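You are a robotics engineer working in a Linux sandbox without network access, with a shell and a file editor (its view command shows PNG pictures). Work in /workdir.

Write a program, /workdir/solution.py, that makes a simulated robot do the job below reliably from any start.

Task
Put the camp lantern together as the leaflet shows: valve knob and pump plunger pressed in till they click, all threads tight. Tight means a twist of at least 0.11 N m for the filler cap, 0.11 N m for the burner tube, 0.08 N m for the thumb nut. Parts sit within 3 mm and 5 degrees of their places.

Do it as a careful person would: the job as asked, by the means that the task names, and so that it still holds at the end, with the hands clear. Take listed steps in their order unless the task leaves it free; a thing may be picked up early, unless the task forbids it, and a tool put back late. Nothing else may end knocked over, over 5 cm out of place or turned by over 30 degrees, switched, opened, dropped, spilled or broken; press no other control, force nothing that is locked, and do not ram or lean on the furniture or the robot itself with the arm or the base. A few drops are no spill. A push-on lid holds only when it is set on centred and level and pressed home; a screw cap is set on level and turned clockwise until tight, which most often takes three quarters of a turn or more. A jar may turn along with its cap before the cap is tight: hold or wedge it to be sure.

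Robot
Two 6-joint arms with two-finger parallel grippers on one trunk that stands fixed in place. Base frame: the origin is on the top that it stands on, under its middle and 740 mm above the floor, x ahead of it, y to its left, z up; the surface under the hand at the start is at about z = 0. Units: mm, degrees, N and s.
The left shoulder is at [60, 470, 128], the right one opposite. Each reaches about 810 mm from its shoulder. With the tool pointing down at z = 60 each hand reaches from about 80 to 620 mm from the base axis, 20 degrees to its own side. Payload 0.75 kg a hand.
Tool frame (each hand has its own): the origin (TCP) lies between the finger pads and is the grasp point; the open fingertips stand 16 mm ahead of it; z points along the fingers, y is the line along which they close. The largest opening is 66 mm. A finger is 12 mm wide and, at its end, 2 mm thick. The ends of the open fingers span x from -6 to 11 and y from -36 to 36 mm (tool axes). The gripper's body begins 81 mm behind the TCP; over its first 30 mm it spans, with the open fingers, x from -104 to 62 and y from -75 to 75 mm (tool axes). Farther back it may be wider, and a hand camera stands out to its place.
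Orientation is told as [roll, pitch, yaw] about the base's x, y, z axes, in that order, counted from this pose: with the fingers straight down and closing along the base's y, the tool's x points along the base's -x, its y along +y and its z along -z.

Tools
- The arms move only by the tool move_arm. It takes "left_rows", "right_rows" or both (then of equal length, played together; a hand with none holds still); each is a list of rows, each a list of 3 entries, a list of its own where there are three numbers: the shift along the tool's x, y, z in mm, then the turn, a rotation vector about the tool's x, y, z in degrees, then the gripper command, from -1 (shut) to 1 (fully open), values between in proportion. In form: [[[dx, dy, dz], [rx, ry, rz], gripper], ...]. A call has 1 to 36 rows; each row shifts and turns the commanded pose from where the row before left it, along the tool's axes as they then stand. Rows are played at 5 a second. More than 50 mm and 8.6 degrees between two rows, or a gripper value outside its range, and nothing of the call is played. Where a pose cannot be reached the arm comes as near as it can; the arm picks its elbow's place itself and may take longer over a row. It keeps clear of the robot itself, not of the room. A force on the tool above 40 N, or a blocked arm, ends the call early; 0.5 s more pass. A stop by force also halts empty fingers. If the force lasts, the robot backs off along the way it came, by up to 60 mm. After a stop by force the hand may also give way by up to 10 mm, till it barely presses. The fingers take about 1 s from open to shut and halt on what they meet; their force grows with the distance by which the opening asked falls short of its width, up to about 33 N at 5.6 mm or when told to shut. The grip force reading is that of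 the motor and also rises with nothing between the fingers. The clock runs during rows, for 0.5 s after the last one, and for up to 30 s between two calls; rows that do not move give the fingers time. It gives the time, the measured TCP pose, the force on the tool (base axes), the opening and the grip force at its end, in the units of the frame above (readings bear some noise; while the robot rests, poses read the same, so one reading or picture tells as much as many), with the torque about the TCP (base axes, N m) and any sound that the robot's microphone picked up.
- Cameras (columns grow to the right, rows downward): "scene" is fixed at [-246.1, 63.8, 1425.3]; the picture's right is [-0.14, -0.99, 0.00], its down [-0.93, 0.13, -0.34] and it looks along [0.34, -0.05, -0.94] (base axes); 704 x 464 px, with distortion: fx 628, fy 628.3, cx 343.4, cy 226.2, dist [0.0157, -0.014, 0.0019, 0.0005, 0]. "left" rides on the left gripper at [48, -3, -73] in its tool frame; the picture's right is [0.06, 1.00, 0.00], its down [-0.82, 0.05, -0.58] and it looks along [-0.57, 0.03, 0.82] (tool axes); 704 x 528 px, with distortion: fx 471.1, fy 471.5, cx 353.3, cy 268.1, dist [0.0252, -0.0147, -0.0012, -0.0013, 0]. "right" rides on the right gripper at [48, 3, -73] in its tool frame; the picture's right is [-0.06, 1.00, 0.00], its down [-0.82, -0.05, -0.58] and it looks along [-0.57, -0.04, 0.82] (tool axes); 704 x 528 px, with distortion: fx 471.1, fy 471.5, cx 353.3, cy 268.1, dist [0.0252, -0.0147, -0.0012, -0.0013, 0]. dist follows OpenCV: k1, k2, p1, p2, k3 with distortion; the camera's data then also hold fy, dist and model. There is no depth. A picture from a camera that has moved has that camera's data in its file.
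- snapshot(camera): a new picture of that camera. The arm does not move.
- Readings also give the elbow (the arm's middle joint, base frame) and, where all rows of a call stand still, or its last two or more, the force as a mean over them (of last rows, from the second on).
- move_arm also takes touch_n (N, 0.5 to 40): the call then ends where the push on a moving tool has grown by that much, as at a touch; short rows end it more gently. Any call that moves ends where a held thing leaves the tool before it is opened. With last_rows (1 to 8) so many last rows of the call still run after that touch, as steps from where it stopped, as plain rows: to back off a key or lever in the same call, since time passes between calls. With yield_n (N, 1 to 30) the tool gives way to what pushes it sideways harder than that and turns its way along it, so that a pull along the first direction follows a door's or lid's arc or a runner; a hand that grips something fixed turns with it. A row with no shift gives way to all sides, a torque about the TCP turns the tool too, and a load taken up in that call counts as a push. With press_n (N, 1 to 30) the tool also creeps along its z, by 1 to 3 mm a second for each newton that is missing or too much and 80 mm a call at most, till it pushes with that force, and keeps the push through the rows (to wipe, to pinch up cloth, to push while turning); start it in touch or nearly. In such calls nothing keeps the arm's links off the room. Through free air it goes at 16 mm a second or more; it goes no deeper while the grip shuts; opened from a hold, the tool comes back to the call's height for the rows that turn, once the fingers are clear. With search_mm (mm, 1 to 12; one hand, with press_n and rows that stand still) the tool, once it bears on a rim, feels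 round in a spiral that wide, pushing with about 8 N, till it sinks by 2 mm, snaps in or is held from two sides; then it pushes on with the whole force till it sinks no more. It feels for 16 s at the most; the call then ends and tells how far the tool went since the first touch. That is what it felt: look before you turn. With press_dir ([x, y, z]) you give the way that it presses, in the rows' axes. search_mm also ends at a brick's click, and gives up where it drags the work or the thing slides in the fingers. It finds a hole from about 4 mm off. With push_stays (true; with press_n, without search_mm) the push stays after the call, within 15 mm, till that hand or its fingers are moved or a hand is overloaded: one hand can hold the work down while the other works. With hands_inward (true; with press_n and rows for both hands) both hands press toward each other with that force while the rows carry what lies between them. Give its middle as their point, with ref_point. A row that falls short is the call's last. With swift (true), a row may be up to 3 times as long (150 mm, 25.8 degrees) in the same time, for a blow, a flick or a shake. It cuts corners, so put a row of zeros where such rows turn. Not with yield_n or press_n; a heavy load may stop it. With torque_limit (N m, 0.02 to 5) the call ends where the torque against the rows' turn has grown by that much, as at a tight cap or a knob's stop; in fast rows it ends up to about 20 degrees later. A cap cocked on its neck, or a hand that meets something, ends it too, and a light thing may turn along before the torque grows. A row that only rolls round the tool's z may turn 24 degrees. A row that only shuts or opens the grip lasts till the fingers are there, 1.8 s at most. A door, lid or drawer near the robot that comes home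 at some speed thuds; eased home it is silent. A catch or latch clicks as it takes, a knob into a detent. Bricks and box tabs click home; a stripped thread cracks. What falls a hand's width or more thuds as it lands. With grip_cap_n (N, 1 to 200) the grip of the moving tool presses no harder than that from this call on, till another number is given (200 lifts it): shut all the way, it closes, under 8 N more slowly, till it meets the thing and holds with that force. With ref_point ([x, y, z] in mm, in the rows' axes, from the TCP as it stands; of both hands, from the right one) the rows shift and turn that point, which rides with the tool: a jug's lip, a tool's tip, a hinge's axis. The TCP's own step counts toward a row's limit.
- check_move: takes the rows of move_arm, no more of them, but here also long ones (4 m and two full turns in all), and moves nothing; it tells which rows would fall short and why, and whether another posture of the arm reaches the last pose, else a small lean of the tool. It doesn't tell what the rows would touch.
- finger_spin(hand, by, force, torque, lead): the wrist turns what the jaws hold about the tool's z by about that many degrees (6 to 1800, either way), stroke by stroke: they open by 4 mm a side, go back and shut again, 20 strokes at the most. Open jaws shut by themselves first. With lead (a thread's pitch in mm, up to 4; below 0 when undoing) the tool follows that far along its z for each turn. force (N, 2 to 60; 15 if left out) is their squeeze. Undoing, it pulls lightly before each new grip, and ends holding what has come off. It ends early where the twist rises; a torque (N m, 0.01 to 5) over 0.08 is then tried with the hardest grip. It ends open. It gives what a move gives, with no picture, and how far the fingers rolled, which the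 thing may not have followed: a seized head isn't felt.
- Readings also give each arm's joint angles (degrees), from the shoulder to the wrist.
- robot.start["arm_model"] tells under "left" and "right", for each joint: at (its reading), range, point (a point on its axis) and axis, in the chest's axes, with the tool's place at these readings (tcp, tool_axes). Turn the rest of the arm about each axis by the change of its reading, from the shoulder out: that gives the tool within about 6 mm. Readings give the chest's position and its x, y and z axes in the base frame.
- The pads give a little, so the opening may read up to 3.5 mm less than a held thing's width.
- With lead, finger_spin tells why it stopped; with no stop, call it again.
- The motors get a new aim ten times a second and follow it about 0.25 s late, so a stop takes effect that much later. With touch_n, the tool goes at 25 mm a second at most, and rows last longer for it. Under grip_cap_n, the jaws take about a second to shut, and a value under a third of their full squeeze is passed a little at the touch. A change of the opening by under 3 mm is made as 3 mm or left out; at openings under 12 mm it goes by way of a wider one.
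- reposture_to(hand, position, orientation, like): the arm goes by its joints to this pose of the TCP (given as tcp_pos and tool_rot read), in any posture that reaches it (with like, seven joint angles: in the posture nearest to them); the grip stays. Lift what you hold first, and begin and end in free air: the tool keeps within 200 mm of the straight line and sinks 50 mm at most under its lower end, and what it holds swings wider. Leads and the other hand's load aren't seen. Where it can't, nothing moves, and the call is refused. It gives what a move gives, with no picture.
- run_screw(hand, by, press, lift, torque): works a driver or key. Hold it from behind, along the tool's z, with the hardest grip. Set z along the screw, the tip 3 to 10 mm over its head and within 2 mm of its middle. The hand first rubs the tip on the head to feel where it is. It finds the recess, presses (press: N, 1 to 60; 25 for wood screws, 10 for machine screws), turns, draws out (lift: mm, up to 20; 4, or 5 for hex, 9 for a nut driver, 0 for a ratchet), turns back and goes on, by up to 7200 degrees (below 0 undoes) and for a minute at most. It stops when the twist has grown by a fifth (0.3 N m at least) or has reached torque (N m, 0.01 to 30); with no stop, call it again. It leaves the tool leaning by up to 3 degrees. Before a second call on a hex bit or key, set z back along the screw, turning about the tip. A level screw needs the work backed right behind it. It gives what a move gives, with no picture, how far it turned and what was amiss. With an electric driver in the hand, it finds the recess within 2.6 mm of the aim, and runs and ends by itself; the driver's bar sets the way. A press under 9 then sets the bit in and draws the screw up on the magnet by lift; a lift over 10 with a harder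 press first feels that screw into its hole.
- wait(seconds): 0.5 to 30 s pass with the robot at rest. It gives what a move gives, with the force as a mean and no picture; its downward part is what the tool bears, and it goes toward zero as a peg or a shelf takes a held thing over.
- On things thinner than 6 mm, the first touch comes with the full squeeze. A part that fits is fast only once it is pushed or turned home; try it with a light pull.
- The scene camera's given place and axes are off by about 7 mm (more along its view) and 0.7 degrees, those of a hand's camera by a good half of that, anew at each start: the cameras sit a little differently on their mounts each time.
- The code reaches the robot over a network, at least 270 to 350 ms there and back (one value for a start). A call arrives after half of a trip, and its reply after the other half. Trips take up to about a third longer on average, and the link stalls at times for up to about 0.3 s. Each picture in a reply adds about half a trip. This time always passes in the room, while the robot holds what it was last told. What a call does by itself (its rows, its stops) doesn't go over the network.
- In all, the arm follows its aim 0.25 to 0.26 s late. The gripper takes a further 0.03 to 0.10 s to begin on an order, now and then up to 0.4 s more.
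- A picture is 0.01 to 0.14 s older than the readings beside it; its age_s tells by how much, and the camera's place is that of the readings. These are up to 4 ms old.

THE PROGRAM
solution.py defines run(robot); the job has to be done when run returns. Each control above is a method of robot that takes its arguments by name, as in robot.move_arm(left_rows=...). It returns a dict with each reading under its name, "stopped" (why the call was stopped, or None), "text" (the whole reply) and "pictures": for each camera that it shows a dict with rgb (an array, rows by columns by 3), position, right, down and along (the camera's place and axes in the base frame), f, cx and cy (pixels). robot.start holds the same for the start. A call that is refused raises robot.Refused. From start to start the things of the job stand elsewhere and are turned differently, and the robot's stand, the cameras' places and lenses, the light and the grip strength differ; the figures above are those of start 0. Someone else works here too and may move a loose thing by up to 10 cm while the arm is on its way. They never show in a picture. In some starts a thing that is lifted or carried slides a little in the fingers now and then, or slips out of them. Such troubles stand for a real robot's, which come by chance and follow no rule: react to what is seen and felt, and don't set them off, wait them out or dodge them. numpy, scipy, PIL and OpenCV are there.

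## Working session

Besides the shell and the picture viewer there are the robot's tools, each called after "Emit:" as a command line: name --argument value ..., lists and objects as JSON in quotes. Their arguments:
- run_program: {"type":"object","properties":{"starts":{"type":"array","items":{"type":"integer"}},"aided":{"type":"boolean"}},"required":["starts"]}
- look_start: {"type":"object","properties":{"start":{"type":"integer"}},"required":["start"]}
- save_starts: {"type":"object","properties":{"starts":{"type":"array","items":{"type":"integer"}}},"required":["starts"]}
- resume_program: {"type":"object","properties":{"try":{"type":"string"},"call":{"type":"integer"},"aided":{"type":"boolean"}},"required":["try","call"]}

Start 0 reads:
clock: 0.0
left_tcp_pos: [328.7, 132.8, 242.9]
left_tool_rot: [0.6, 0.4, -0.1]
left_contact_force: [-0.3, -0.1, -0.2]
left_ft_torque: [0.0, -0.01, -0.05]
left_gripper_width: 66.0
left_grip_force: 0.0
left_joint angles: [51.5, 15.2, 0.0, 67.0, 0.0, 98.5, 51.3]
left_elbow: [145.1, 363.0, 401.9]
right_tcp_pos: [324.3, -143.2, 242.9]
right_tool_rot: [-0.4, 0.5, 0.1]
right_contact_force: [0.5, 0.4, 0.5]
right_ft_torque: [-0.01, 0.04, -0.03]
right_gripper_width: 66.0
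right_grip_force: 0.0
right_joint angles: [51.0, 12.9, 0.0, 70.4, 0.1, 97.4, 50.9]
right_elbow: [138.1, -373.0, 407.1]
chest position: [0.2, -0.1, 127.9]
chest axes: [[1.0, -0.0002, 0.0], [0.0002, 1.0, 0.0], [0.0, 0.0, 1.0]]
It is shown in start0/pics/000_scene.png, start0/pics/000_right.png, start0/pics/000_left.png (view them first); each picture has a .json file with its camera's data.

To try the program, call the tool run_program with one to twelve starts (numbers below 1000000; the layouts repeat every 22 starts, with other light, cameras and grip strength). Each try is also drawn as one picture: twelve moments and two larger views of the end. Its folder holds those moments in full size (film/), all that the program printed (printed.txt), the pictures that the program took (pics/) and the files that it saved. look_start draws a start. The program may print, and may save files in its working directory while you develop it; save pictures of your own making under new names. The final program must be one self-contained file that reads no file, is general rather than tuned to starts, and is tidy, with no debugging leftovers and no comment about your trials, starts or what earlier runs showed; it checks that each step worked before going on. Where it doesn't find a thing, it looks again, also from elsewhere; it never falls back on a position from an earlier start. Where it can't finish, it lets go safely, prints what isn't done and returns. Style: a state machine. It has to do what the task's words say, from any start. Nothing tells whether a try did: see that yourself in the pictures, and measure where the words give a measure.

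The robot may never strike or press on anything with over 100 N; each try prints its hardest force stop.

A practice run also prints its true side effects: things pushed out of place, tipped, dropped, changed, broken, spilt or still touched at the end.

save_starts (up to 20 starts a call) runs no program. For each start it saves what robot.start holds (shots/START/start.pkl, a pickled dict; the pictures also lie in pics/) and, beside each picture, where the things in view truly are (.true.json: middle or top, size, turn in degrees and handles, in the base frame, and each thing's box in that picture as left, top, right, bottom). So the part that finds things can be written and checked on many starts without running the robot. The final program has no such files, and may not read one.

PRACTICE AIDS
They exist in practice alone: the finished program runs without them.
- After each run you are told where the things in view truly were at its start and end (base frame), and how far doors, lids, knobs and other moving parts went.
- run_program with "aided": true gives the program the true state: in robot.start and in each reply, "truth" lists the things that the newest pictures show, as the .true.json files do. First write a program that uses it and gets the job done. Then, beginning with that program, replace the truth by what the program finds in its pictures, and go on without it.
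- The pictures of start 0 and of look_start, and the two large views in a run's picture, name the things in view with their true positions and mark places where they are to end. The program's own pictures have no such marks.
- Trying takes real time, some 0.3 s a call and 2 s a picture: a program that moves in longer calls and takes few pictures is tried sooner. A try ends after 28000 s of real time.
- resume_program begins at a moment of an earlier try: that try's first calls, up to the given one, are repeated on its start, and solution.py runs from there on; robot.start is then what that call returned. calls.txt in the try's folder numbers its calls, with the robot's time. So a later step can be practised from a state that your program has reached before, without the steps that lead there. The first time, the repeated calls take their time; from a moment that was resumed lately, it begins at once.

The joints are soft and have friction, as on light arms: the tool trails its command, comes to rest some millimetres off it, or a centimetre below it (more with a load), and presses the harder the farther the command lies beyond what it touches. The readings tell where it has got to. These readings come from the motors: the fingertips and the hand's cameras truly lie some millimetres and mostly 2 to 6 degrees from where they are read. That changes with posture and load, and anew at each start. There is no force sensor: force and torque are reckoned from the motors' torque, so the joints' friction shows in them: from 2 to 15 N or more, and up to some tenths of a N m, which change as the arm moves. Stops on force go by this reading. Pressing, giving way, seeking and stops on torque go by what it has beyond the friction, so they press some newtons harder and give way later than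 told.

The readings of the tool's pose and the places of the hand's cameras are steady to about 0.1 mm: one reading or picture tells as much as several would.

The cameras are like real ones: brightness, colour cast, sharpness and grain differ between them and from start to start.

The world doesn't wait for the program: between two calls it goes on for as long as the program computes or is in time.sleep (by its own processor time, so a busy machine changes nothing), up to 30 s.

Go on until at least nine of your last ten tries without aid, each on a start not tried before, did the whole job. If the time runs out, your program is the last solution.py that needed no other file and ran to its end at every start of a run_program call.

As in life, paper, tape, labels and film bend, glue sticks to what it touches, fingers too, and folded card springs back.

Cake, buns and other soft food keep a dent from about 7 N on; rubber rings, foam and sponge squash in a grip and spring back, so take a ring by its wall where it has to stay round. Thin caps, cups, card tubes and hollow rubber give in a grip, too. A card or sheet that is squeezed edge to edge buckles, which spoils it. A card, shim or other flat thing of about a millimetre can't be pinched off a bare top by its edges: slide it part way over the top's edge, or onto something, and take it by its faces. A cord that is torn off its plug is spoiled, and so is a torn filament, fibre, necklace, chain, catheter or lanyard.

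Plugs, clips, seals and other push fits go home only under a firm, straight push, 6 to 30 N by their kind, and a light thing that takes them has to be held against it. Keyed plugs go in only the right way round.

```bash
cd /workdir; ls -laR . | head -50; cat start0/pics/*.json; nproc; free -g; python3 -V; python3 -c "import cv2, scipy, numpy; print(cv2.__version__, scipy.__version__, numpy.__version__)"; pip list 2>/dev/null
```

```text
.:
total 16
drwxr-xr-x  4 agent agent 4096 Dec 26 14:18 .
drwxr-xr-x 22 root  root  4096 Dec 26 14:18 ..
drwxr-xr-x  2 agent agent 4096 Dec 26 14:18 pics
drwxr-xr-x  3 agent agent 4096 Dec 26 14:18 start0

./pics:
total 8
drwxr-xr-x 2 agent agent 4096 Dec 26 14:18 .
drwxr-xr-x 4 agent agent 4096 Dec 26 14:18 ..

./start0:
total 12
drwxr-xr-x 3 agent agent 4096 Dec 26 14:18 .
drwxr-xr-x 4 agent agent 4096 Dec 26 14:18 ..
drwxr-xr-x 2 agent agent 4096 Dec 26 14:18 pics

./start0/pics:
total 1328
drwxr-xr-x 2 agent agent   4096 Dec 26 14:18 .
drwxr-xr-x 3 agent agent   4096 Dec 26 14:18 ..
-rw-r--r-- 1 agent agent    274 Jan  1  1970 000_left.json
-rw-r--r-- 1 agent agent 425459 Jan  1  1970 000_left.png
-rw-r--r-- 1 agent agent    277 Jan  1  1970 000_right.json
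-rw-r--r-- 1 agent agent 399720 Jan  1  1970 000_right.png
-rw-r--r-- 1 agent agent    274 Jan  1  1970 000_scene.json
-rw-r--r-- 1 agent agent 511607 Jan  1  1970 000_scene.png
{"position": [280.9, 129.1, 316.0], "right": [-0.0582, 0.9983, 0.0102], "down": [0.8203, 0.042, 0.5702], "along": [0.5688, 0.0415, -0.8214], "f": 471.1, "cx": 353.3, "cy": 268.1, "fy": 471.5, "dist": [0.0252, -0.0147, -0.0012, -0.0013, 0], "model": "radial", "age_s": 0.134}{"position": [277.2, -140.6, 316.6], "right": [0.059, 0.9982, -0.0082], "down": [0.8214, -0.0439, 0.5686], "along": [0.5673, -0.0403, -0.8225], "f": 471.1, "cx": 353.3, "cy": 268.1, "fy": 471.5, "dist": [0.0252, -0.0147, -0.0012, -0.0013, 0], "model": "radial", "age_s": 0.133}{"position": [-246.1, 63.8, 1425.3], "right": [-0.1388, -0.9903, 0.0], "down": [-0.9299, 0.1304, -0.3441], "along": [0.3407, -0.0478, -0.9389], "f": 628.0, "cx": 343.4, "cy": 226.2, "fy": 628.3, "dist": [0.0157, -0.014, 0.0019, 0.0005, 0], "model": "radial", "age_s": 0.123}2
               total        used        free      shared  buff/cache   available
Mem:               3           0           3           0           0           3
Swap:              0           0           0
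Python 3.13.15
4.12.0 1.16.1 2.3.5
```

View /workdir/start0/pics/000_scene.png

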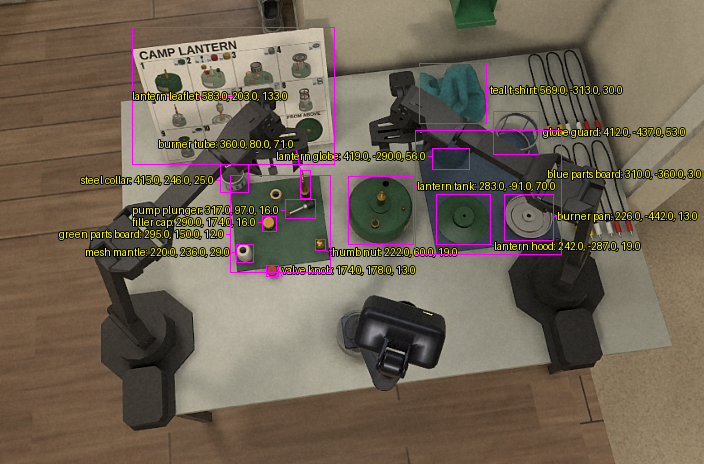

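View /workdir/start0/pics/000_left.png

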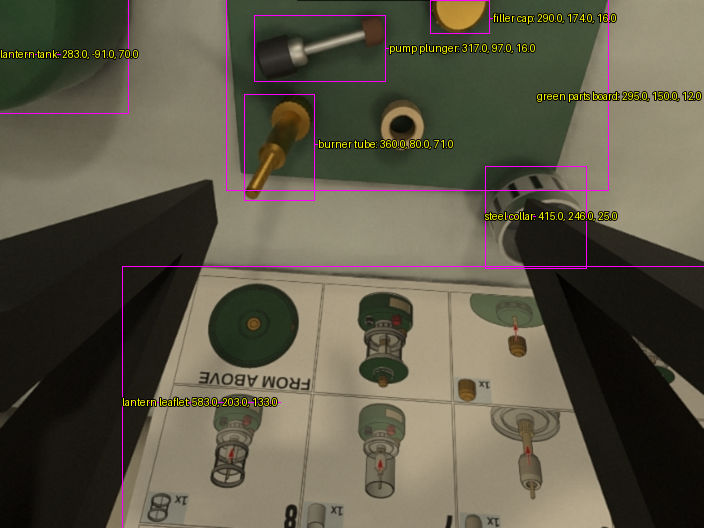

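View /workdir/start0/pics/000_right.png

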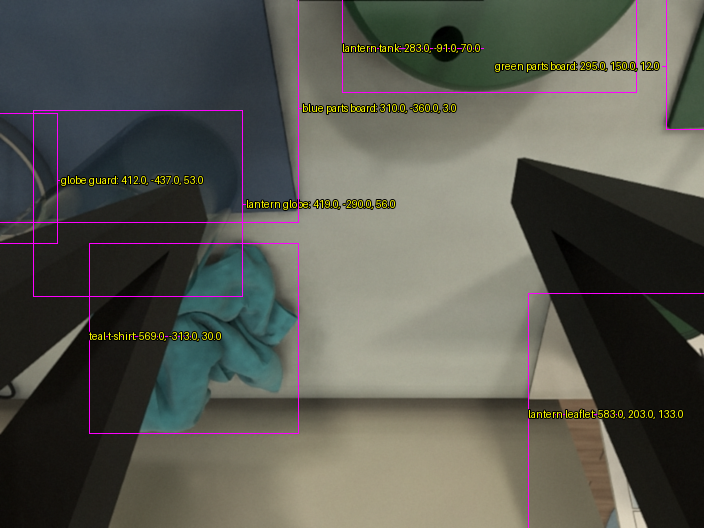

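Emit:
save_starts --starts '[0,1,2,3,4,5,6,7,8,9,10,11,12,13,14,15,16,17,18,19]'

```text
shots/0: start.pkl, pics/000_scene.true.json, pics/000_right.true.json, pics/000_left.true.json
shots/1: start.pkl, pics/000_scene.true.json, pics/000_right.true.json, pics/000_left.true.json
shots/2: start.pkl, pics/000_scene.true.json, pics/000_right.true.json, pics/000_left.true.json
shots/3: start.pkl, pics/000_scene.true.json, pics/000_right.true.json, pics/000_left.true.json
shots/4: start.pkl, pics/000_scene.true.json, pics/000_right.true.json, pics/000_left.true.json
shots/5: start.pkl, pics/000_scene.true.json, pics/000_right.true.json, pics/000_left.true.json
shots/6: start.pkl, pics/000_scene.true.json, pics/000_right.true.json, pics/000_left.true.json
shots/7: start.pkl, pics/000_scene.true.json, pics/000_right.true.json, pics/000_left.true.json
shots/8: start.pkl, pics/000_scene.true.json, pics/000_right.true.json, pics/000_left.true.json
shots/9: start.pkl, pics/000_scene.true.json, pics/000_right.true.json, pics/000_left.true.json
shots/10: start.pkl, pics/000_scene.true.json, pics/000_right.true.json, pics/000_left.true.json
shots/11: start.pkl, pics/000_scene.true.json, pics/000_right.true.json, pics/000_left.true.json
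shots/12: start.pkl, pics/000_scene.true.json, pics/000_right.true.json, pics/000_left.true.json
shots/13: start.pkl, pics/000_scene.true.json, pics/000_right.true.json, pics/000_left.true.json
shots/14: start.pkl, pics/000_scene.true.json, pics/000_right.true.json, pics/000_left.true.json
shots/15: start.pkl, pics/000_scene.true.json, pics/000_right.true.json, pics/000_left.true.json
shots/16: start.pkl, pics/000_scene.true.json, pics/000_right.true.json, pics/000_left.true.json
shots/17: start.pkl, pics/000_scene.true.json, pics/000_right.true.json, pics/000_left.true.json
shots/18: start.pkl, pics/000_scene.true.json, pics/000_right.true.json, pics/000_left.true.json
shots/19: start.pkl, pics/000_scene.true.json, pics/000_right.true.json, pics/000_left.true.json
```

Emit:
save_starts --starts '[20,21,22,23]'

```text
shots/20: start.pkl, pics/000_scene.true.json, pics/000_right.true.json, pics/000_left.true.json
shots/21: start.pkl, pics/000_scene.true.json, pics/000_right.true.json, pics/000_left.true.json
shots/22: start.pkl, pics/000_scene.true.json, pics/000_right.true.json, pics/000_left.true.json
shots/23: start.pkl, pics/000_scene.true.json, pics/000_right.true.json, pics/000_left.true.json
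```

```bash
cd /workdir; ls shots/0 shots/0/pics; cat shots/0/pics/000_scene.true.json; echo; python3 -c "
import pickle
d=pickle.load(open('shots/0/start.pkl','rb'))
for k,v in d.items():
    if k=='pictures':
        for c,p in v.items(): print(c,{a:(b if a!='rgb' else b.shape) for a,b in p.items()})
    else: print(k,repr(v))
"
```

```text
shots/0:
pics
start.pkl

shots/0/pics:
000_left.json
000_left.png
000_left.true.json
000_right.json
000_right.png
000_right.true.json
000_scene.json
000_scene.png
000_scene.true.json
{"time_s": 0.0, "things": [{"name": "lantern tank", "centre": [283.0, -91.0, 70.0], "size": [150.0, 150.0, 140.0], "yaw": -22.0, "tilt": 0, "foot_top_z": [0.0, 140.0], "box": [348, 176, 413, 244]}, {"name": "steel collar", "centre": [415.0, 246.0, 25.0], "size": [56.0, 56.0, 42.0], "yaw": 58.0, "tilt": 8, "foot_top_z": [-2.0, 51.0], "box": [220, 164, 248, 192]}, {"name": "burner pan", "centre": [226.0, -442.0, 13.0], "size": [112.0, 112.0, 14.0], "yaw": 50.0, "tilt": 0, "foot_top_z": [6.0, 20.0], "box": [504, 194, 553, 240]}, {"name": "mesh mantle", "centre": [220.0, 236.0, 29.0], "size": [34.0, 34.0, 45.0], "yaw": 71.0, "tilt": 0, "foot_top_z": [6.0, 51.0], "box": [236, 244, 253, 262]}, {"name": "lantern globe", "centre": [419.0, -290.0, 56.0], "size": [88.0, 88.0, 100.0], "yaw": 6.0, "tilt": 0, "foot_top_z": [6.0, 106.0], "box": [432, 148, 469, 169]}, {"name": "globe guard", "centre": [412.0, -437.0, 53.0], "size": [102.0, 102.0, 94.0], "yaw": -169.0, "tilt": 0, "foot_top_z": [6.0, 100.0], "box": [493, 111, 539, 154]}, {"name": "lantern hood", "centre": [242.0, -287.0, 19.0], "size": [128.0, 128.0, 25.0], "yaw": -90.0, "tilt": 0, "foot_top_z": [6.0, 31.0], "box": [436, 194, 490, 244]}, {"name": "filler cap", "centre": [290.0, 174.0, 16.0], "size": [30.0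, 30.0, 19.0], "yaw": 61.0, "tilt": 0, "foot_top_z": [6.0, 25.0], "box": [262, 216, 276, 231]}, {"name": "valve knob", "centre": [174.0, 178.0, 13.0], "size": [26.0, 26.0, 20.0], "yaw": 166.0, "tilt": 17, "foot_top_z": [-1.0, 27.0], "box": [266, 265, 278, 276]}, {"name": "pump plunger", "centre": [317.0, 97.0, 16.0], "size": [22.0, 22.0, 75.0], "yaw": 107.0, "tilt": 86, "foot_top_z": [2.0, 29.0], "box": [285, 199, 315, 218]}, {"name": "burner tube", "centre": [360.0, 80.0, 71.0], "size": [24.0, 24.0, 130.0], "yaw": -90.0, "tilt": 0, "foot_top_z": [6.0, 136.0], "box": [300, 170, 310, 198]}, {"name": "thumb nut", "centre": [222.0, 60.0, 19.0], "size": [24.0, 24.0, 25.0], "yaw": 82.0, "tilt": 0, "foot_top_z": [6.0, 31.0], "box": [315, 239, 325, 250]}, {"name": "green parts board", "centre": [295.0, 150.0, 12.0], "size": [220.0, 220.0, 24.0], "yaw": -90.0, "tilt": 0, "foot_top_z": [0.0, 24.0], "box": [230, 175, 330, 272]}, {"name": "lantern leaflet", "centre": [583.0, 203.0, 133.0], "size": [420.0, 193.0, 265.0], "yaw": -90.0, "tilt": 0, "foot_top_z": [0.0, 265.0], "box": [132, 27, 334, 164]}, {"name": "blue parts board", "centre": [310.0, -360.0, 3.0], "size": [300.0, 290.0, 6.0], "yaw": -90.0, "tilt": 0, "foot_top_z": [0.0, 6.0], "box": [415, 130, 561, 254]}, {"name": "teal t-shirt", "centre": [569.0, -313.0, 30.0], "corners": [[657.0, -258.0, 14.0], [487.0, -249.0, 1.0], [490.0, -374.0, 11.0], [628.0, -385.0, 3.0]], "top_z": 99.0, "own_corners": [[577.0, -351.0, 4.0], [522.0, -338.0, 1.0], [565.0, -250.0, 1.0], [635.0, -375.0, 1.0]], "lies_open": 0.2, "neck": [611.0, -315.0, 3.0], "box": [419, 63, 486, 123]}]}
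stopped None
text 'clock: 0.0\nleft_tcp_pos: [328.7, 132.8, 242.9]\nleft_tool_rot: [0.6, 0.4, -0.1]\nleft_contact_force: [-0.3, -0.1, -0.2]\nleft_ft_torque: [0.0, -0.01, -0.05]\nleft_gripper_width: 66.0\nleft_grip_force: 0.0\nleft_joint angles: [51.5, 15.2, 0.0, 67.0, 0.0, 98.5, 51.3]\nleft_elbow: [145.1, 363.0, 401.9]\nright_tcp_pos: [324.3, -143.2, 242.9]\nright_tool_rot: [-0.4, 0.5, 0.1]\nright_contact_force: [0.5, 0.4, 0.5]\nright_ft_torque: [-0.01, 0.04, -0.03]\nright_gripper_width: 66.0\nright_grip_force: 0.0\nright_joint angles: [51.0, 12.9, 0.0, 70.4, 0.1, 97.4, 50.9]\nright_elbow: [138.1, -373.0, 407.1]\nchest position: [0.2, -0.1, 127.9]\nchest axes: [[1.0, -0.0002, 0.0], [0.0002, 1.0, 0.0], [0.0, 0.0, 1.0]]'
clock 0.0
left_tcp_pos [328.7, 132.8, 242.9]
left_tool_rot [0.6, 0.4, -0.1]
left_contact_force [-0.3, -0.1, -0.2]
left_ft_torque [0.0, -0.01, -0.05]
left_gripper_width 66.0
left_grip_force 0.0
left_joint angles [51.5, 15.2, 0.0, 67.0, 0.0, 98.5, 51.3]
left_elbow [145.1, 363.0, 401.9]
right_tcp_pos [324.3, -143.2, 242.9]
right_tool_rot [-0.4, 0.5, 0.1]
right_contact_force [0.5, 0.4, 0.5]
right_ft_torque [-0.01, 0.04, -0.03]
right_gripper_width 66.0
right_grip_force 0.0
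right_joint angles [51.0, 12.9, 0.0, 70.4, 0.1, 97.4, 50.9]
right_elbow [138.1, -373.0, 407.1]
chest position [0.2, -0.1, 127.9]
chest axes [[1.0, -0.0002, 0.0], [0.0002, 1.0, 0.0], [0.0, 0.0, 1.0]]
scene {'position': array([-246.1,   63.8, 1425.3]), 'right': array([-0.1388, -0.9903,  0.    ]), 'down': array([-0.9299,  0.1304, -0.3441]), 'along': array([ 0.3407, -0.0478, -0.9389]), 'f': 628.0, 'cx': 343.4, 'cy': 226.2, 'fy': 628.3, 'dist': array([ 0.0157, -0.014 ,  0.0019,  0.0005,  0.    ]), 'model': 'radial', 'age_s': 0.123, 'rgb': (464, 704, 3)}
right {'position': array([ 277.2, -140.6,  316.6]), 'right': array([ 0.059 ,  0.9982, -0.0082]), 'down': array([ 0.8214, -0.0439,  0.5686]), 'along': array([ 0.5673, -0.0403, -0.8225]), 'f': 471.1, 'cx': 353.3, 'cy': 268.1, 'fy': 471.5, 'dist': array([ 0.0252, -0.0147, -0.0012, -0.0013,  0.    ]), 'model': 'radial', 'age_s': 0.133, 'rgb': (528, 704, 3)}
left {'position': array([280.9, 129.1, 316. ]), 'right': array([-0.0582,  0.9983,  0.0102]), 'down': array([0.8203, 0.042 , 0.5702]), 'along': array([ 0.5688,  0.0415, -0.8214]), 'f': 471.1, 'cx': 353.3, 'cy': 268.1, 'fy': 471.5, 'dist': array([ 0.0252, -0.0147, -0.0012, -0.0013,  0.    ]), 'model': 'radial', 'age_s': 0.134, 'rgb': (528, 704, 3)}
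arm_model {'left': {'at': [51.49, 15.19, 0.0, 67.02, -0.03, 98.47, 51.34], 'range': [[-175.0, 175.0], [-104.0, 70.0], [0.0, 0.0], [2.0, 178.0], [-175.0, 175.0], [-105.0, 126.0], [-175.0, 175.0]], 'point': [[60.0, 470.0, -48.0], [60.0, 470.0, 0.0], [60.0, 470.0, 0.0], [144.7, 363.5, 273.9], [268.1, 208.5, 301.0], [329.8, 131.0, 314.6], [329.1, 132.0, 209.9]], 'axis': [[0.0, 0.0, -1.0], [0.7824, 0.6227, 0.0], [0.0, 0.0, 0.0], [0.7824, 0.6227, 0.0], [-0.617, 0.7752, -0.1355], [0.7824, 0.6228, 0.0005], [0.007, -0.0096, 0.9999]], 'slides': [False, False, False, False, False, False, False], 'tcp': [328.5, 132.9, 114.9], 'tool_axes': [[-1.0, 0.0016, 0.0062], [0.0016, 1.0, 0.0096], [-0.0062, 0.0096, -0.9999]]}, 'right': {'at': [51.01, 12.86, 0.0, 70.38, 0.13, 97.44, 50.91], 'range': [[-175.0, 175.0], [-104.0, 70.0], [0.0, 0.0], [2.0, 178.0], [-175.0, 175.0], [-105.0, 126.0], [-175.0, 175.0]], 'point': [[60.0, -470.0, -48.0], [60.0, -470.0, 0.0], [60.0, -470.0, 0.0], [138.5, -373.0, 279.3], [263.5, -218.6, 302.8], [326.0, -141.5, 314.6], [325.0, -142.3, 209.9]], 'axis': [[0.0, 0.0, 1.0], [-0.7772, 0.6292, 0.0], [0.0, 0.0, 0.0], [-0.7772, 0.6292, 0.0], [0.6249, 0.7718, 0.1178], [-0.7774, 0.629, 0.0022], [-0.0091, -0.0077, -0.9999]], 'slides': [False, False, False, False, False, False, False], 'tcp': [324.2, -143.0, 114.9], 'tool_axes': [[-1.0, -0.0012, 0.0083], [-0.0012, 1.0, -0.0077], [-0.0083, -0.0077, -0.9999]]}}
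```

Emit:
look_start --start 1

```text
clock: 0.0
left_tcp_pos: [348.6, 64.0, 241.4]
left_tool_rot: [0.7, 0.5, -0.1]
left_contact_force: [0.2, -1.3, 1.0]
left_ft_torque: [0.01, 0.02, -0.03]
left_gripper_width: 66.1
left_grip_force: 0.0
left_joint angles: [54.6, 34.0, 0.0, 36.9, 0.1, 109.9, 54.5]
left_elbow: [186.0, 293.0, 342.9]
right_tcp_pos: [285.6, -209.1, 291.4]
right_tool_rot: [-0.3, 0.5, 0.0]
right_contact_force: [0.2, 0.0, 0.6]
right_ft_torque: [-0.02, 0.03, -0.01]
right_gripper_width: 66.1
right_grip_force: 0.1
right_joint angles: [49.1, -1.2, 0.0, 79.3, 0.2, 102.5, 49.0]
right_elbow: [94.9, -429.9, 429.0]
chest position: [-0.1, -0.0, 128.1]
chest axes: [[1.0, -0.0002, 0.0], [0.0002, 1.0, 0.0], [0.0, 0.0, 1.0]]
pictures: runs/003_start1/pics/000_scene.png, runs/003_start1/pics/000_right.png, runs/003_start1/pics/000_left.png
```

```bash
cd /workdir; mkdir -p dev; cat > dev/mont.py <<'E'
import pickle,numpy as np,cv2,sys
ims=[]
for s in range(24):
    d=pickle.load(open(f'shots/{s}/start.pkl','rb'))
    im=d['pictures']['scene']['rgb'][:,:,::-1].copy()
    cv2.putText(im,str(s),(10,30),0,1,(0,0,255),2)
    ims.append(im)
print(set(i.shape for i in ims))
for k in range(4):
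    g=ims[6*k:6*k+6]
    cv2.imwrite(f'dev/m{k}.png',np.vstack([np.hstack(g[2*i:2*i+2]) for i in range(3)]))
E
python3 dev/mont.py
```

```text
{(464, 704, 3)}
```

View /workdir/dev/m0.png

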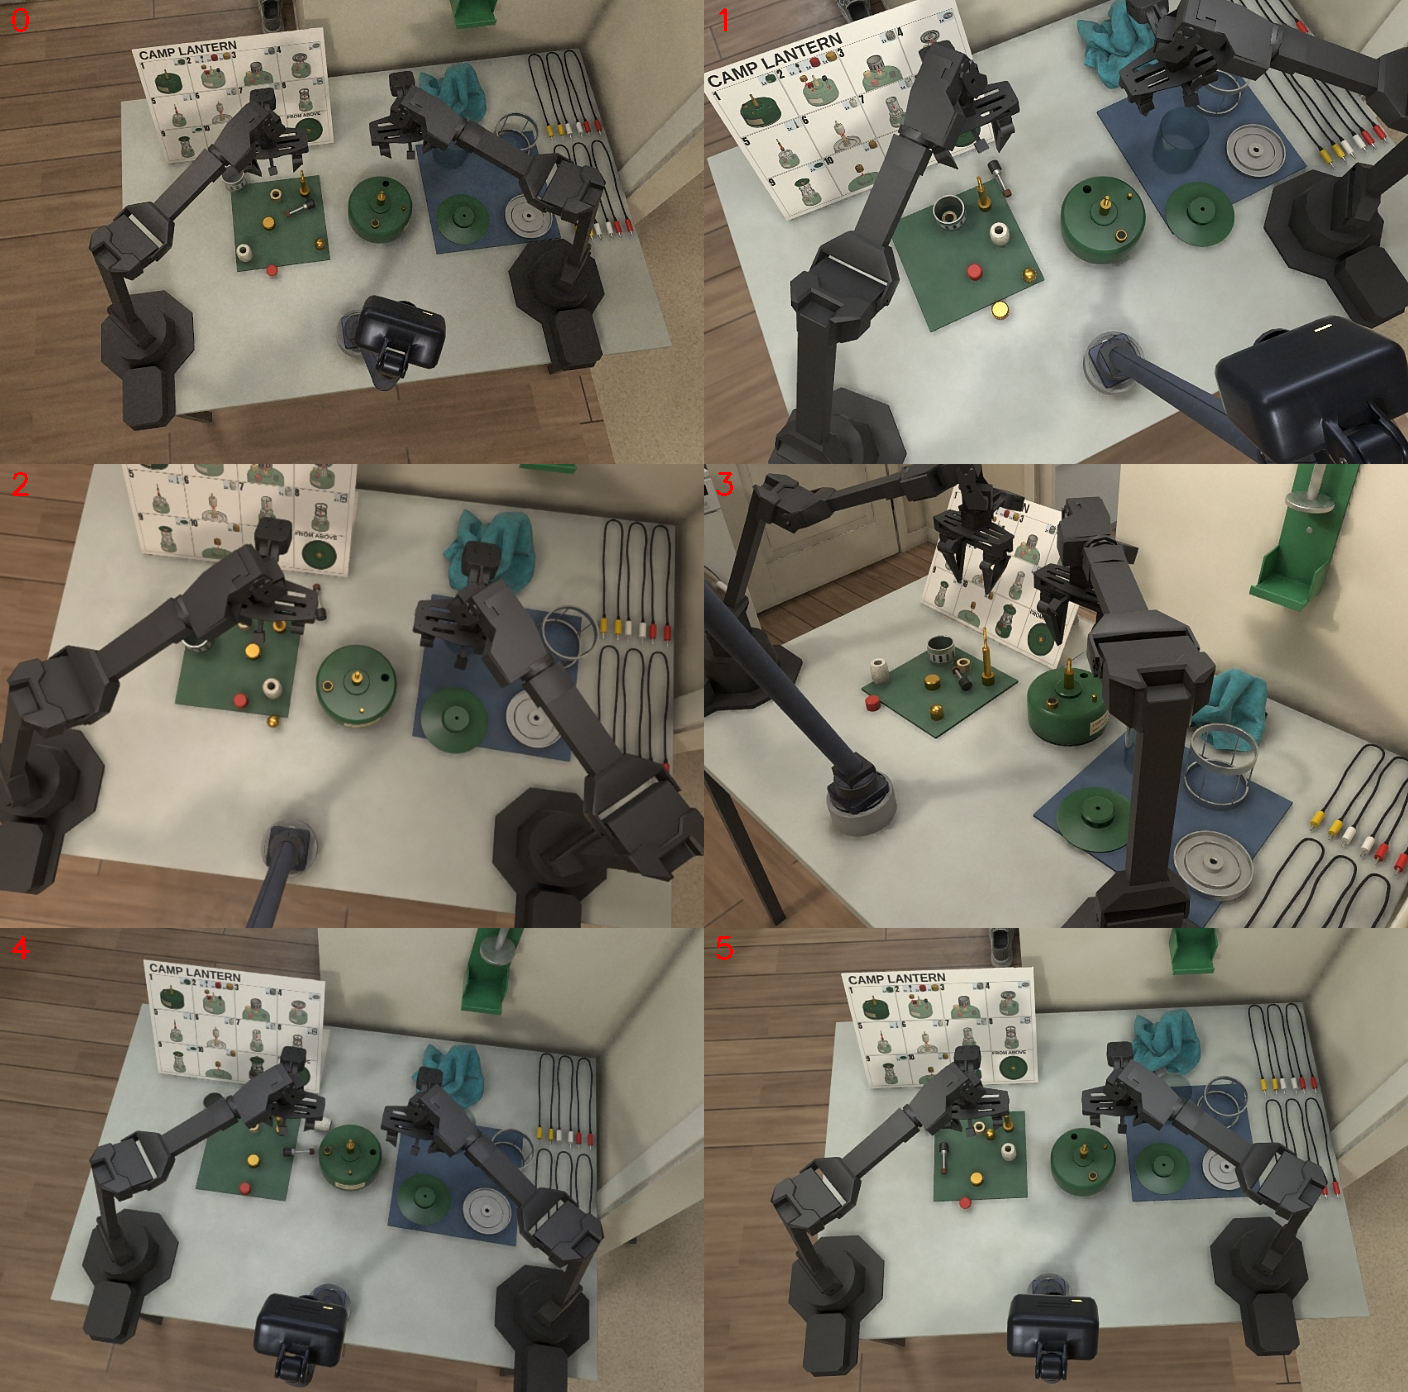

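View /workdir/dev/m1.png

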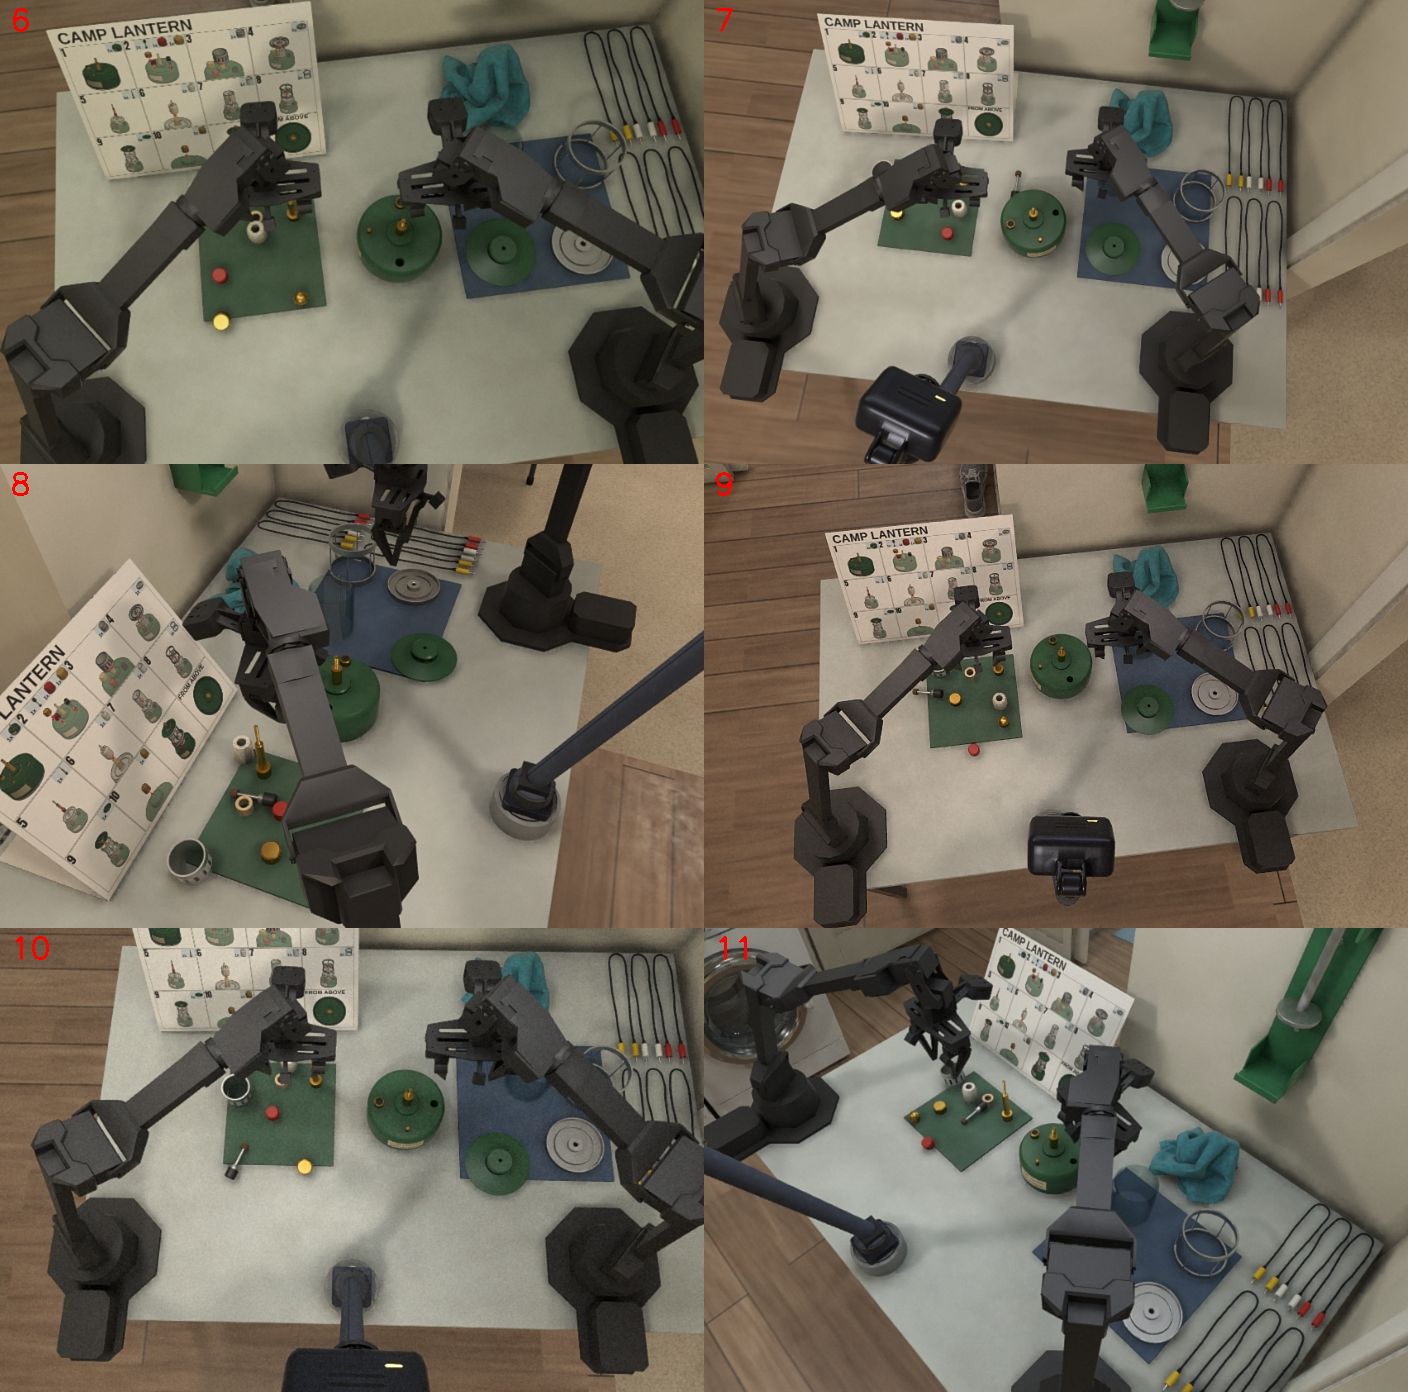

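```bash
cd /workdir; cat > dev/tab.py <<'E'
import json,pickle,collections
T=collections.defaultdict(dict)
for s in range(24):
    for c in ['scene','left','right']:
        for t in json.load(open(f'shots/{s}/pics/000_{c}.true.json'))['things']:
            T[t['name']][s]=t
for n in T:
    if 'shirt' in n: continue
    print(n, T[n][list(T[n])[0]].get('size'))
    print('   '+' | '.join(f"{s}:{int(t['centre'][0])},{int(t['centre'][1])},{int(t['centre'][2])} y{int(t.get('yaw',0))}"+(f" t{t.get('tilt')}" if t.get('tilt') else '') for s,t in sorted(T[n].items())))
for s in range(24):
    d=pickle.load(open(f'shots/{s}/start.pkl','rb'))
    p=d['pictures']
    print(s,d['left_tcp_pos'],d['right_tcp_pos'],p['scene']['position'],p['scene']['f'],p['left']['f'],p['right']['f'],p['left']['rgb'].shape,d['arm_model']['left']['point'][1])
E
python3 dev/tab.py
```

```text
lantern tank [150.0, 150.0, 140.0]
   0:283,-91,70 y-22 | 1:234,-97,70 y6 | 2:306,-82,70 y-73 | 3:381,-106,70 y6 | 4:355,1,70 y-82 | 5:305,-91,70 y19 | 6:333,-102,70 y170 | 7:322,-96,70 y-67 | 8:346,-92,70 y94 | 9:394,-73,70 y-165 | 10:345,-99,70 y-89 | 11:393,-93,70 y-84 | 12:365,-90,70 y166 | 13:386,-97,70 y175 | 14:341,-92,70 y-169 | 15:312,-78,70 y156 | 16:352,-84,70 y-16 | 17:304,-87,70 y-97 | 18:379,-86,70 y1 | 19:400,-99,70 y-103 | 20:306,-82,70 y-88 | 21:401,7,70 y4 | 22:283,-91,70 y-22 | 23:234,-97,70 y6
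steel collar [56.0, 56.0, 42.0]
   0:415,246,25 y58 t8 | 1:366,145,27 y-141 | 2:367,233,27 y-177 | 3:355,210,27 y-90 | 4:449,353,25 y157 t9 | 5:436,272,25 y-146 t8 | 6:467,236,25 y90 t9 | 7:405,267,26 y102 t11 | 8:438,264,25 y-179 t9 | 9:438,223,27 y-69 | 10:382,237,27 y-170 | 11:397,268,26 y87 t11 | 12:405,210,27 y-90 | 13:386,230,27 y38 | 14:385,254,27 y-53 | 15:405,210,27 y-90 | 16:427,240,27 y-17 | 17:454,197,27 y166 | 18:450,239,26 y-60 t12 | 19:355,228,27 y88 | 20:386,223,27 y-75 | 21:454,297,27 y-47 | 22:415,246,25 y58 t8 | 23:366,145,27 y-141
burner pan [112.0, 112.0, 14.0]
   0:226,-442,13 y50 | 1:240,-432,13 y-88 | 2:292,-427,13 y-92 | 3:260,-472,13 y179 | 4:275,-334,13 y-91 | 5:283,-428,13 y-90 | 6:285,-435,13 y-90 | 7:279,-455,13 y-111 | 8:309,-457,13 y-176 | 9:285,-435,13 y-90 | 10:285,-435,13 y-90 | 11:286,-455,13 y55 | 12:285,-435,13 y-90 | 13:275,-450,13 y-85 | 14:282,-449,13 y-91 | 15:285,-435,13 y-90 | 16:278,-426,13 y-92 | 17:264,-452,13 y-113 | 18:293,-438,13 y-89 | 19:289,-434,13 y-89 | 20:285,-435,13 y-90 | 21:280,-345,13 y-87 | 22:226,-442,13 y50 | 23:240,-432,13 y-88
mesh mantle [34.0, 34.0, 45.0]
   0:220,236,29 y71 | 1:290,80,29 y-90 | 2:283,74,29 y79 | 3:226,247,29 y84 | 4:441,84,17 y174 t90 | 5:340,80,29 y-90 | 6:380,149,29 y41 | 7:340,80,29 y-90 | 8:454,63,29 y-174 | 9:323,84,29 y-152 | 10:446,136,29 y16 | 11:387,189,29 y3 | 12:340,80,29 y-90 | 13:296,90,29 y-94 | 14:365,46,29 y165 | 15:506,53,16 y-89 t90 | 16:359,136,29 y127 | 17:509,102,16 y91 t90 | 18:365,150,29 y-90 | 19:368,147,29 y-144 | 20:438,-16,16 y4 t90 | 21:356,145,29 y-129 | 22:220,236,29 y71 | 23:290,80,29 y-90
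lantern globe [88.0, 88.0, 100.0]
   0:419,-290,56 y6 | 1:304,-292,56 y-84 | 2:442,-282,56 y-92 | 3:380,-285,56 y-90 | 4:450,-236,56 y-13 | 5:445,-305,56 y-164 | 6:463,-295,56 y89 | 7:464,-278,56 y13 | 8:430,-285,56 y-90 | 9:443,-279,56 y142 | 10:420,-350,56 y92 | 11:430,-285,56 y-90 | 12:430,-285,56 y-90 | 13:457,-275,56 y75 | 14:430,-302,56 y-91 | 15:446,-308,56 y-49 | 16:439,-321,56 y-138 | 17:425,-309,56 y9 | 18:435,-285,56 y-89 | 19:431,-281,56 y-89 | 20:413,-299,56 y-12 | 21:433,-198,56 y4 | 22:419,-290,56 y6 | 23:304,-292,56 y-84
globe guard [102.0, 102.0, 94.0]
   0:412,-437,53 y-169 | 1:385,-427,53 y-88 | 2:441,-455,53 y-179 | 3:402,-399,53 y178 | 4:404,-368,53 y98 | 5:428,-428,53 y-90 | 6:439,-470,53 y-87 | 7:427,-469,53 y14 | 8:451,-464,53 y158 | 9:442,-472,53 y-99 | 10:409,-472,53 y-4 | 11:447,-448,53 y176 | 12:426,-420,53 y-127 | 13:447,-411,53 y-95 | 14:450,-471,53 y4 | 15:461,-454,53 y0 | 16:408,-461,53 y93 | 17:419,-442,53 y-92 | 18:438,-435,53 y-89 | 19:426,-458,53 y-92 | 20:441,-446,53 y74 | 21:439,-359,53 y-149 | 22:412,-437,53 y-169 | 23:385,-427,53 y-88
lantern hood [128.0, 128.0, 25.0]
   0:242,-287,19 y-90 | 1:175,-274,19 y-93 | 2:270,-276,19 y76 | 3:223,-293,19 y-98 | 4:285,-186,19 y-91 | 5:290,-280,19 y-90 | 6:292,-287,19 y-90 | 7:292,-287,19 y-90 | 8:234,-269,19 y-86 | 9:268,-268,19 y163 | 10:246,-283,19 y173 | 11:292,-287,19 y-90 | 12:263,-294,19 y174 | 13:256,-285,19 y173 | 14:259,-295,19 y-27 | 15:292,-287,19 y-90 | 16:291,-278,19 y-92 | 17:285,-291,19 y-92 | 18:275,-275,19 y-53 | 19:293,-286,19 y-89 | 20:232,-268,19 y-63 | 21:280,-197,19 y-87 | 22:242,-287,19 y-90 | 23:175,-274,19 y-93
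filler cap [30.0, 30.0, 19.0]
   0:290,174,16 y61 | 1:167,135,10 y-50 | 2:353,124,16 y-44 | 3:281,156,16 y75 | 4:320,232,16 y-5 | 5:281,157,16 y98 | 6:230,226,14 y78 t22 | 7:316,225,16 y52 | 8:338,207,16 y-1 | 9:346,191,16 y31 | 10:231,95,15 y161 t24 | 11:312,213,16 y-79 | 12:311,213,16 y67 | 13:229,166,14 y-21 t20 | 14:223,131,13 y-158 t14 | 15:255,136,16 y75 | 16:312,219,16 y-120 | 18:314,229,16 y179 | 19:220,198,10 y-123 | 20:216,127,10 y167 | 21:226,243,13 y54 t16 | 22:290,174,16 y61 | 23:167,135,10 y-50
valve knob [26.0, 26.0, 20.0]
   0:174,178,13 y166 t17 | 1:248,148,16 y-168 | 2:254,132,16 y8 | 3:169,199,10 y52 | 4:248,238,16 y-118 | 5:225,184,13 y-11 t17 | 6:311,223,16 y37 | 7:280,100,16 y3 | 8:352,139,16 y140 | 9:216,157,10 y105 | 10:339,165,16 y142 | 11:227,148,14 y93 t20 | 12:215,110,10 y178 | 13:298,154,16 y123 | 14:320,144,16 y-93 | 15:343,219,16 y-132 | 16:224,202,13 y8 t17 | 18:304,168,16 y60 | 19:287,201,16 y110 | 20:262,218,16 y163 | 21:347,215,16 y104 | 22:174,178,13 y166 t17 | 23:248,148,16 y-168
pump plunger [22.0, 22.0, 75.0]
   0:317,97,16 y107 t86 | 1:397,33,10 y-107 t86 | 2:473,12,10 y-92 t86 | 3:328,125,16 y67 t86 | 4:360,128,13 y-28 t80 | 5:336,235,16 y-180 t86 | 6:456,137,13 y25 t80 | 7:420,-44,10 y-92 t86 | 8:404,131,16 y7 t86 | 9:373,257,13 y123 t80 | 10:240,229,12 y-115 t92 | 11:359,142,16 y-105 t86 | 12:367,126,16 y-89 t86 | 13:449,108,12 y98 t92 | 14:436,162,16 y93 t86 | 15:368,126,16 y85 t86 | 16:284,76,16 y20 t86 | 17:342,65,16 y88 t86 | 18:383,210,16 y84 t86 | 19:418,182,16 y164 t86 | 20:368,160,16 y-155 t86 | 21:397,232,16 y166 t86 | 22:317,97,16 y107 t86 | 23:397,33,10 y-107 t86
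burner tube [24.0, 24.0, 130.0]
   0:360,80,71 y-90 | 1:360,80,71 y-90 | 2:410,80,71 y-90 | 3:360,80,71 y-90 | 4:410,180,71 y-90 | 5:410,80,71 y-90 | 6:410,80,71 y-90 | 7:410,80,71 y-90 | 8:410,80,71 y-90 | 9:410,80,71 y-90 | 10:410,80,71 y-90 | 11:410,80,71 y-90 | 12:410,80,71 y-90 | 13:410,80,71 y-90 | 14:410,80,71 y-90 | 15:410,80,71 y-90 | 16:410,80,71 y-90 | 17:410,80,71 y-90 | 18:410,80,71 y-90 | 19:410,80,71 y-90 | 20:410,80,71 y-90 | 21:410,180,71 y-90 | 22:360,80,71 y-90 | 23:360,80,71 y-90
thumb nut [24.0, 24.0, 25.0]
   0:222,60,19 y82 | 1:201,63,19 y-55 | 2:223,65,15 y150 t17 | 3:225,80,19 y-90 | 4:462,206,16 y44 t25 | 5:392,124,19 y81 | 6:251,84,19 y74 | 7:420,179,19 y-16 | 8:275,80,19 y-90 | 9:275,80,19 y-90 | 10:451,74,19 y179 | 11:251,232,19 y130 | 12:275,80,19 y-90 | 13:393,120,19 y-87 | 14:275,80,19 y-90 | 15:275,80,19 y-90 | 16:468,50,15 y89 t16 | 17:348,235,19 y-57 | 18:463,84,16 y70 t23 | 19:334,67,19 y125 | 20:275,80,19 y-90 | 21:256,161,19 y75 | 22:222,60,19 y82 | 23:201,63,19 y-55
green parts board [220.0, 220.0, 24.0]
   0:295,150,12 y-90 | 1:295,150,12 y-90 | 2:345,150,12 y-90 | 3:295,150,12 y-90 | 4:345,250,12 y-90 | 5:345,150,12 y-90 | 6:345,150,12 y-90 | 7:345,150,12 y-90 | 8:345,150,12 y-90 | 9:345,150,12 y-90 | 10:345,150,12 y-90 | 11:345,150,12 y-90 | 12:345,150,12 y-90 | 13:345,150,12 y-90 | 14:345,150,12 y-90 | 15:345,150,12 y-90 | 16:345,150,12 y-90 | 17:345,150,12 y-90 | 18:345,150,12 y-90 | 19:345,150,12 y-90 | 20:345,150,12 y-90 | 21:345,250,12 y-90 | 22:295,150,12 y-90 | 23:295,150,12 y-90
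lantern leaflet [420.0, 193.0, 265.0]
   0:583,203,133 y-90 | 1:581,210,133 y-92 | 2:629,172,133 y-90 | 3:575,215,133 y-90 | 4:625,315,133 y-90 | 5:629,213,133 y-91 | 6:625,215,133 y-90 | 7:620,195,133 y-87 | 8:627,141,133 y-89 | 9:625,215,133 y-90 | 10:624,208,133 y-89 | 11:631,171,133 y-90 | 12:628,153,133 y-89 | 13:625,215,133 y-90 | 14:627,212,133 y-88 | 15:623,215,133 y-89 | 16:629,216,133 y-89 | 17:630,95,133 y-90 | 18:629,90,133 y-90 | 19:632,195,133 y-92 | 20:615,195,133 y-86 | 21:625,315,133 y-90 | 22:583,203,133 y-90 | 23:581,210,133 y-92
blue parts board [300.0, 290.0, 6.0]
   0:310,-360,3 y-90 | 1:312,-355,3 y-88 | 2:370,-355,3 y-92 | 3:310,-360,3 y-90 | 4:351,-261,3 y-91 | 5:358,-353,3 y-90 | 6:360,-360,3 y-90 | 7:360,-360,3 y-90 | 8:360,-360,3 y-90 | 9:360,-360,3 y-90 | 10:360,-360,3 y-90 | 11:360,-360,3 y-90 | 12:360,-360,3 y-90 | 13:359,-362,3 y-87 | 14:358,-375,3 y-91 | 15:360,-360,3 y-90 | 16:356,-353,3 y-92 | 17:351,-365,3 y-92 | 18:367,-362,3 y-89 | 19:363,-357,3 y-89 | 20:360,-360,3 y-90 | 21:352,-267,3 y-87 | 22:310,-360,3 y-90 | 23:312,-355,3 y-88
0 [328.7, 132.8, 242.9] [324.3, -143.2, 242.9] [-246.1   63.8 1425.3] 628.0 471.1 471.1 (528, 704, 3) [60.0, 470.0, 0.0]
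1 [348.6, 64.0, 241.4] [285.6, -209.1, 291.4] [ -87.4  160.1 1100.7] 628.0 471.1 471.1 (528, 704, 3) [60.0, 470.0, 0.0]
2 [348.9, 62.2, 241.4] [348.7, -231.0, 243.6] [  65.1  -84.4 1127. ] 585.9 471.1 471.1 (528, 704, 3) [60.0, 470.0, 0.0]
3 [345.2, 80.3, 241.9] [305.5, -179.8, 243.3] [-316.7 -653.9  779.7] 628.0 471.1 471.1 (528, 704, 3) [60.0, 470.0, 0.0]
4 [330.3, 129.5, 241.3] [326.6, -137.4, 241.7] [-178.8  -64.8 1438.5] 628.0 471.1 471.1 (528, 704, 3) [60.0, 470.0, 0.0]
5 [326.9, 137.7, 242.6] [317.5, -156.7, 243.3] [-174.    -5.8 1421.8] 628.0 471.1 471.1 (528, 704, 3) [60.0, 470.0, 0.0]
6 [341.0, 98.1, 242.6] [317.9, -156.4, 242.9] [  25.2   34.6 1129.4] 628.0 471.1 471.1 (528, 704, 3) [60.0, 470.0, 0.0]
7 [283.6, 63.3, 282.7] [351.9, -226.5, 243.9] [-101.4 -158.5 1445.2] 628.0 471.1 471.1 (528, 704, 3) [60.0, 470.0, 0.0]
8 [344.7, 83.4, 241.6] [291.0, -202.7, 303.1] [ 94.3 551.5 858.6] 610.3 471.1 471.1 (528, 704, 3) [60.0, 470.0, 0.0]
9 [335.0, 115.7, 242.7] [303.3, -183.5, 288.2] [-206.3   30.8 1433.9] 628.0 471.1 471.1 (528, 704, 3) [60.0, 470.0, 0.0]
10 [337.4, 108.8, 241.8] [312.4, -167.8, 296.1] [ -60.8    4.2 1122.4] 582.6 471.1 471.1 (528, 704, 3) [60.0, 470.0, 0.0]
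11 [280.0, 78.1, 288.6] [352.0, -226.0, 244.1] [ -75.  -558.8  963.4] 518.7 471.1 471.1 (528, 704, 3) [60.0, 470.0, 0.0]
12 [338.7, 105.0, 242.1] [290.6, -202.2, 278.6] [-134.6 -127.5 1419.2] 628.0 471.1 471.1 (528, 704, 3) [60.0, 470.0, 0.0]
13 [336.2, 112.3, 241.9] [307.1, -177.6, 294.7] [  48.2 -118.2 1148.5] 581.2 471.1 471.1 (528, 704, 3) [60.0, 470.0, 0.0]
14 [334.0, 117.7, 242.6] [317.0, -158.9, 288.2] [  70.8  -87.9 1152.3] 590.2 471.1 471.1 (528, 704, 3) [60.0, 470.0, 0.0]
15 [285.8, 50.1, 267.1] [287.9, -206.5, 277.8] [154.8 842.5 459.8] 628.0 471.1 471.1 (528, 704, 3) [60.0, 470.0, 0.0]
16 [342.9, 91.1, 242.1] [304.7, -181.6, 244.1] [ -37.1 -103.5 1119.6] 628.0 471.1 471.1 (528, 704, 3) [60.0, 470.0, 0.0]
17 [341.9, 93.5, 241.8] [312.4, -166.4, 243.4] [124.  563.  779.4] 584.7 471.1 471.1 (528, 704, 3) [60.0, 470.0, 0.0]
18 [329.2, 132.0, 242.8] [330.3, -127.5, 242.3] [ 57.5 742.9 392.3] 628.0 471.1 471.1 (528, 704, 3) [60.0, 470.0, 0.0]
19 [327.5, 135.6, 243.3] [302.6, -184.5, 243.7] [-164.2 -886.4 1129.3] 628.0 471.1 471.1 (528, 704, 3) [60.0, 470.0, 0.0]
20 [349.9, 59.2, 239.9] [350.2, -229.9, 243.1] [  34.9 -182.1 1126.7] 523.4 471.1 471.1 (528, 704, 3) [60.0, 470.0, 0.0]
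21 [316.8, 158.8, 243.6] [329.3, -131.1, 242.5] [ -90.   -68.1 1100.7] 628.0 471.1 471.1 (528, 704, 3) [60.0, 470.0, 0.0]
22 [272.4, 100.6, 289.2] [322.2, -147.6, 243.2] [   2.2   88.5 1129.4] 559.1 471.1 471.1 (528, 704, 3) [60.0, 470.0, 0.0]
23 [288.8, 23.2, 241.4] [312.5, -277.7, 297.2] [ -77.7   77.6 1120.5] 628.0 471.1 471.1 (528, 704, 3) [60.0, 470.0, 0.0]
```

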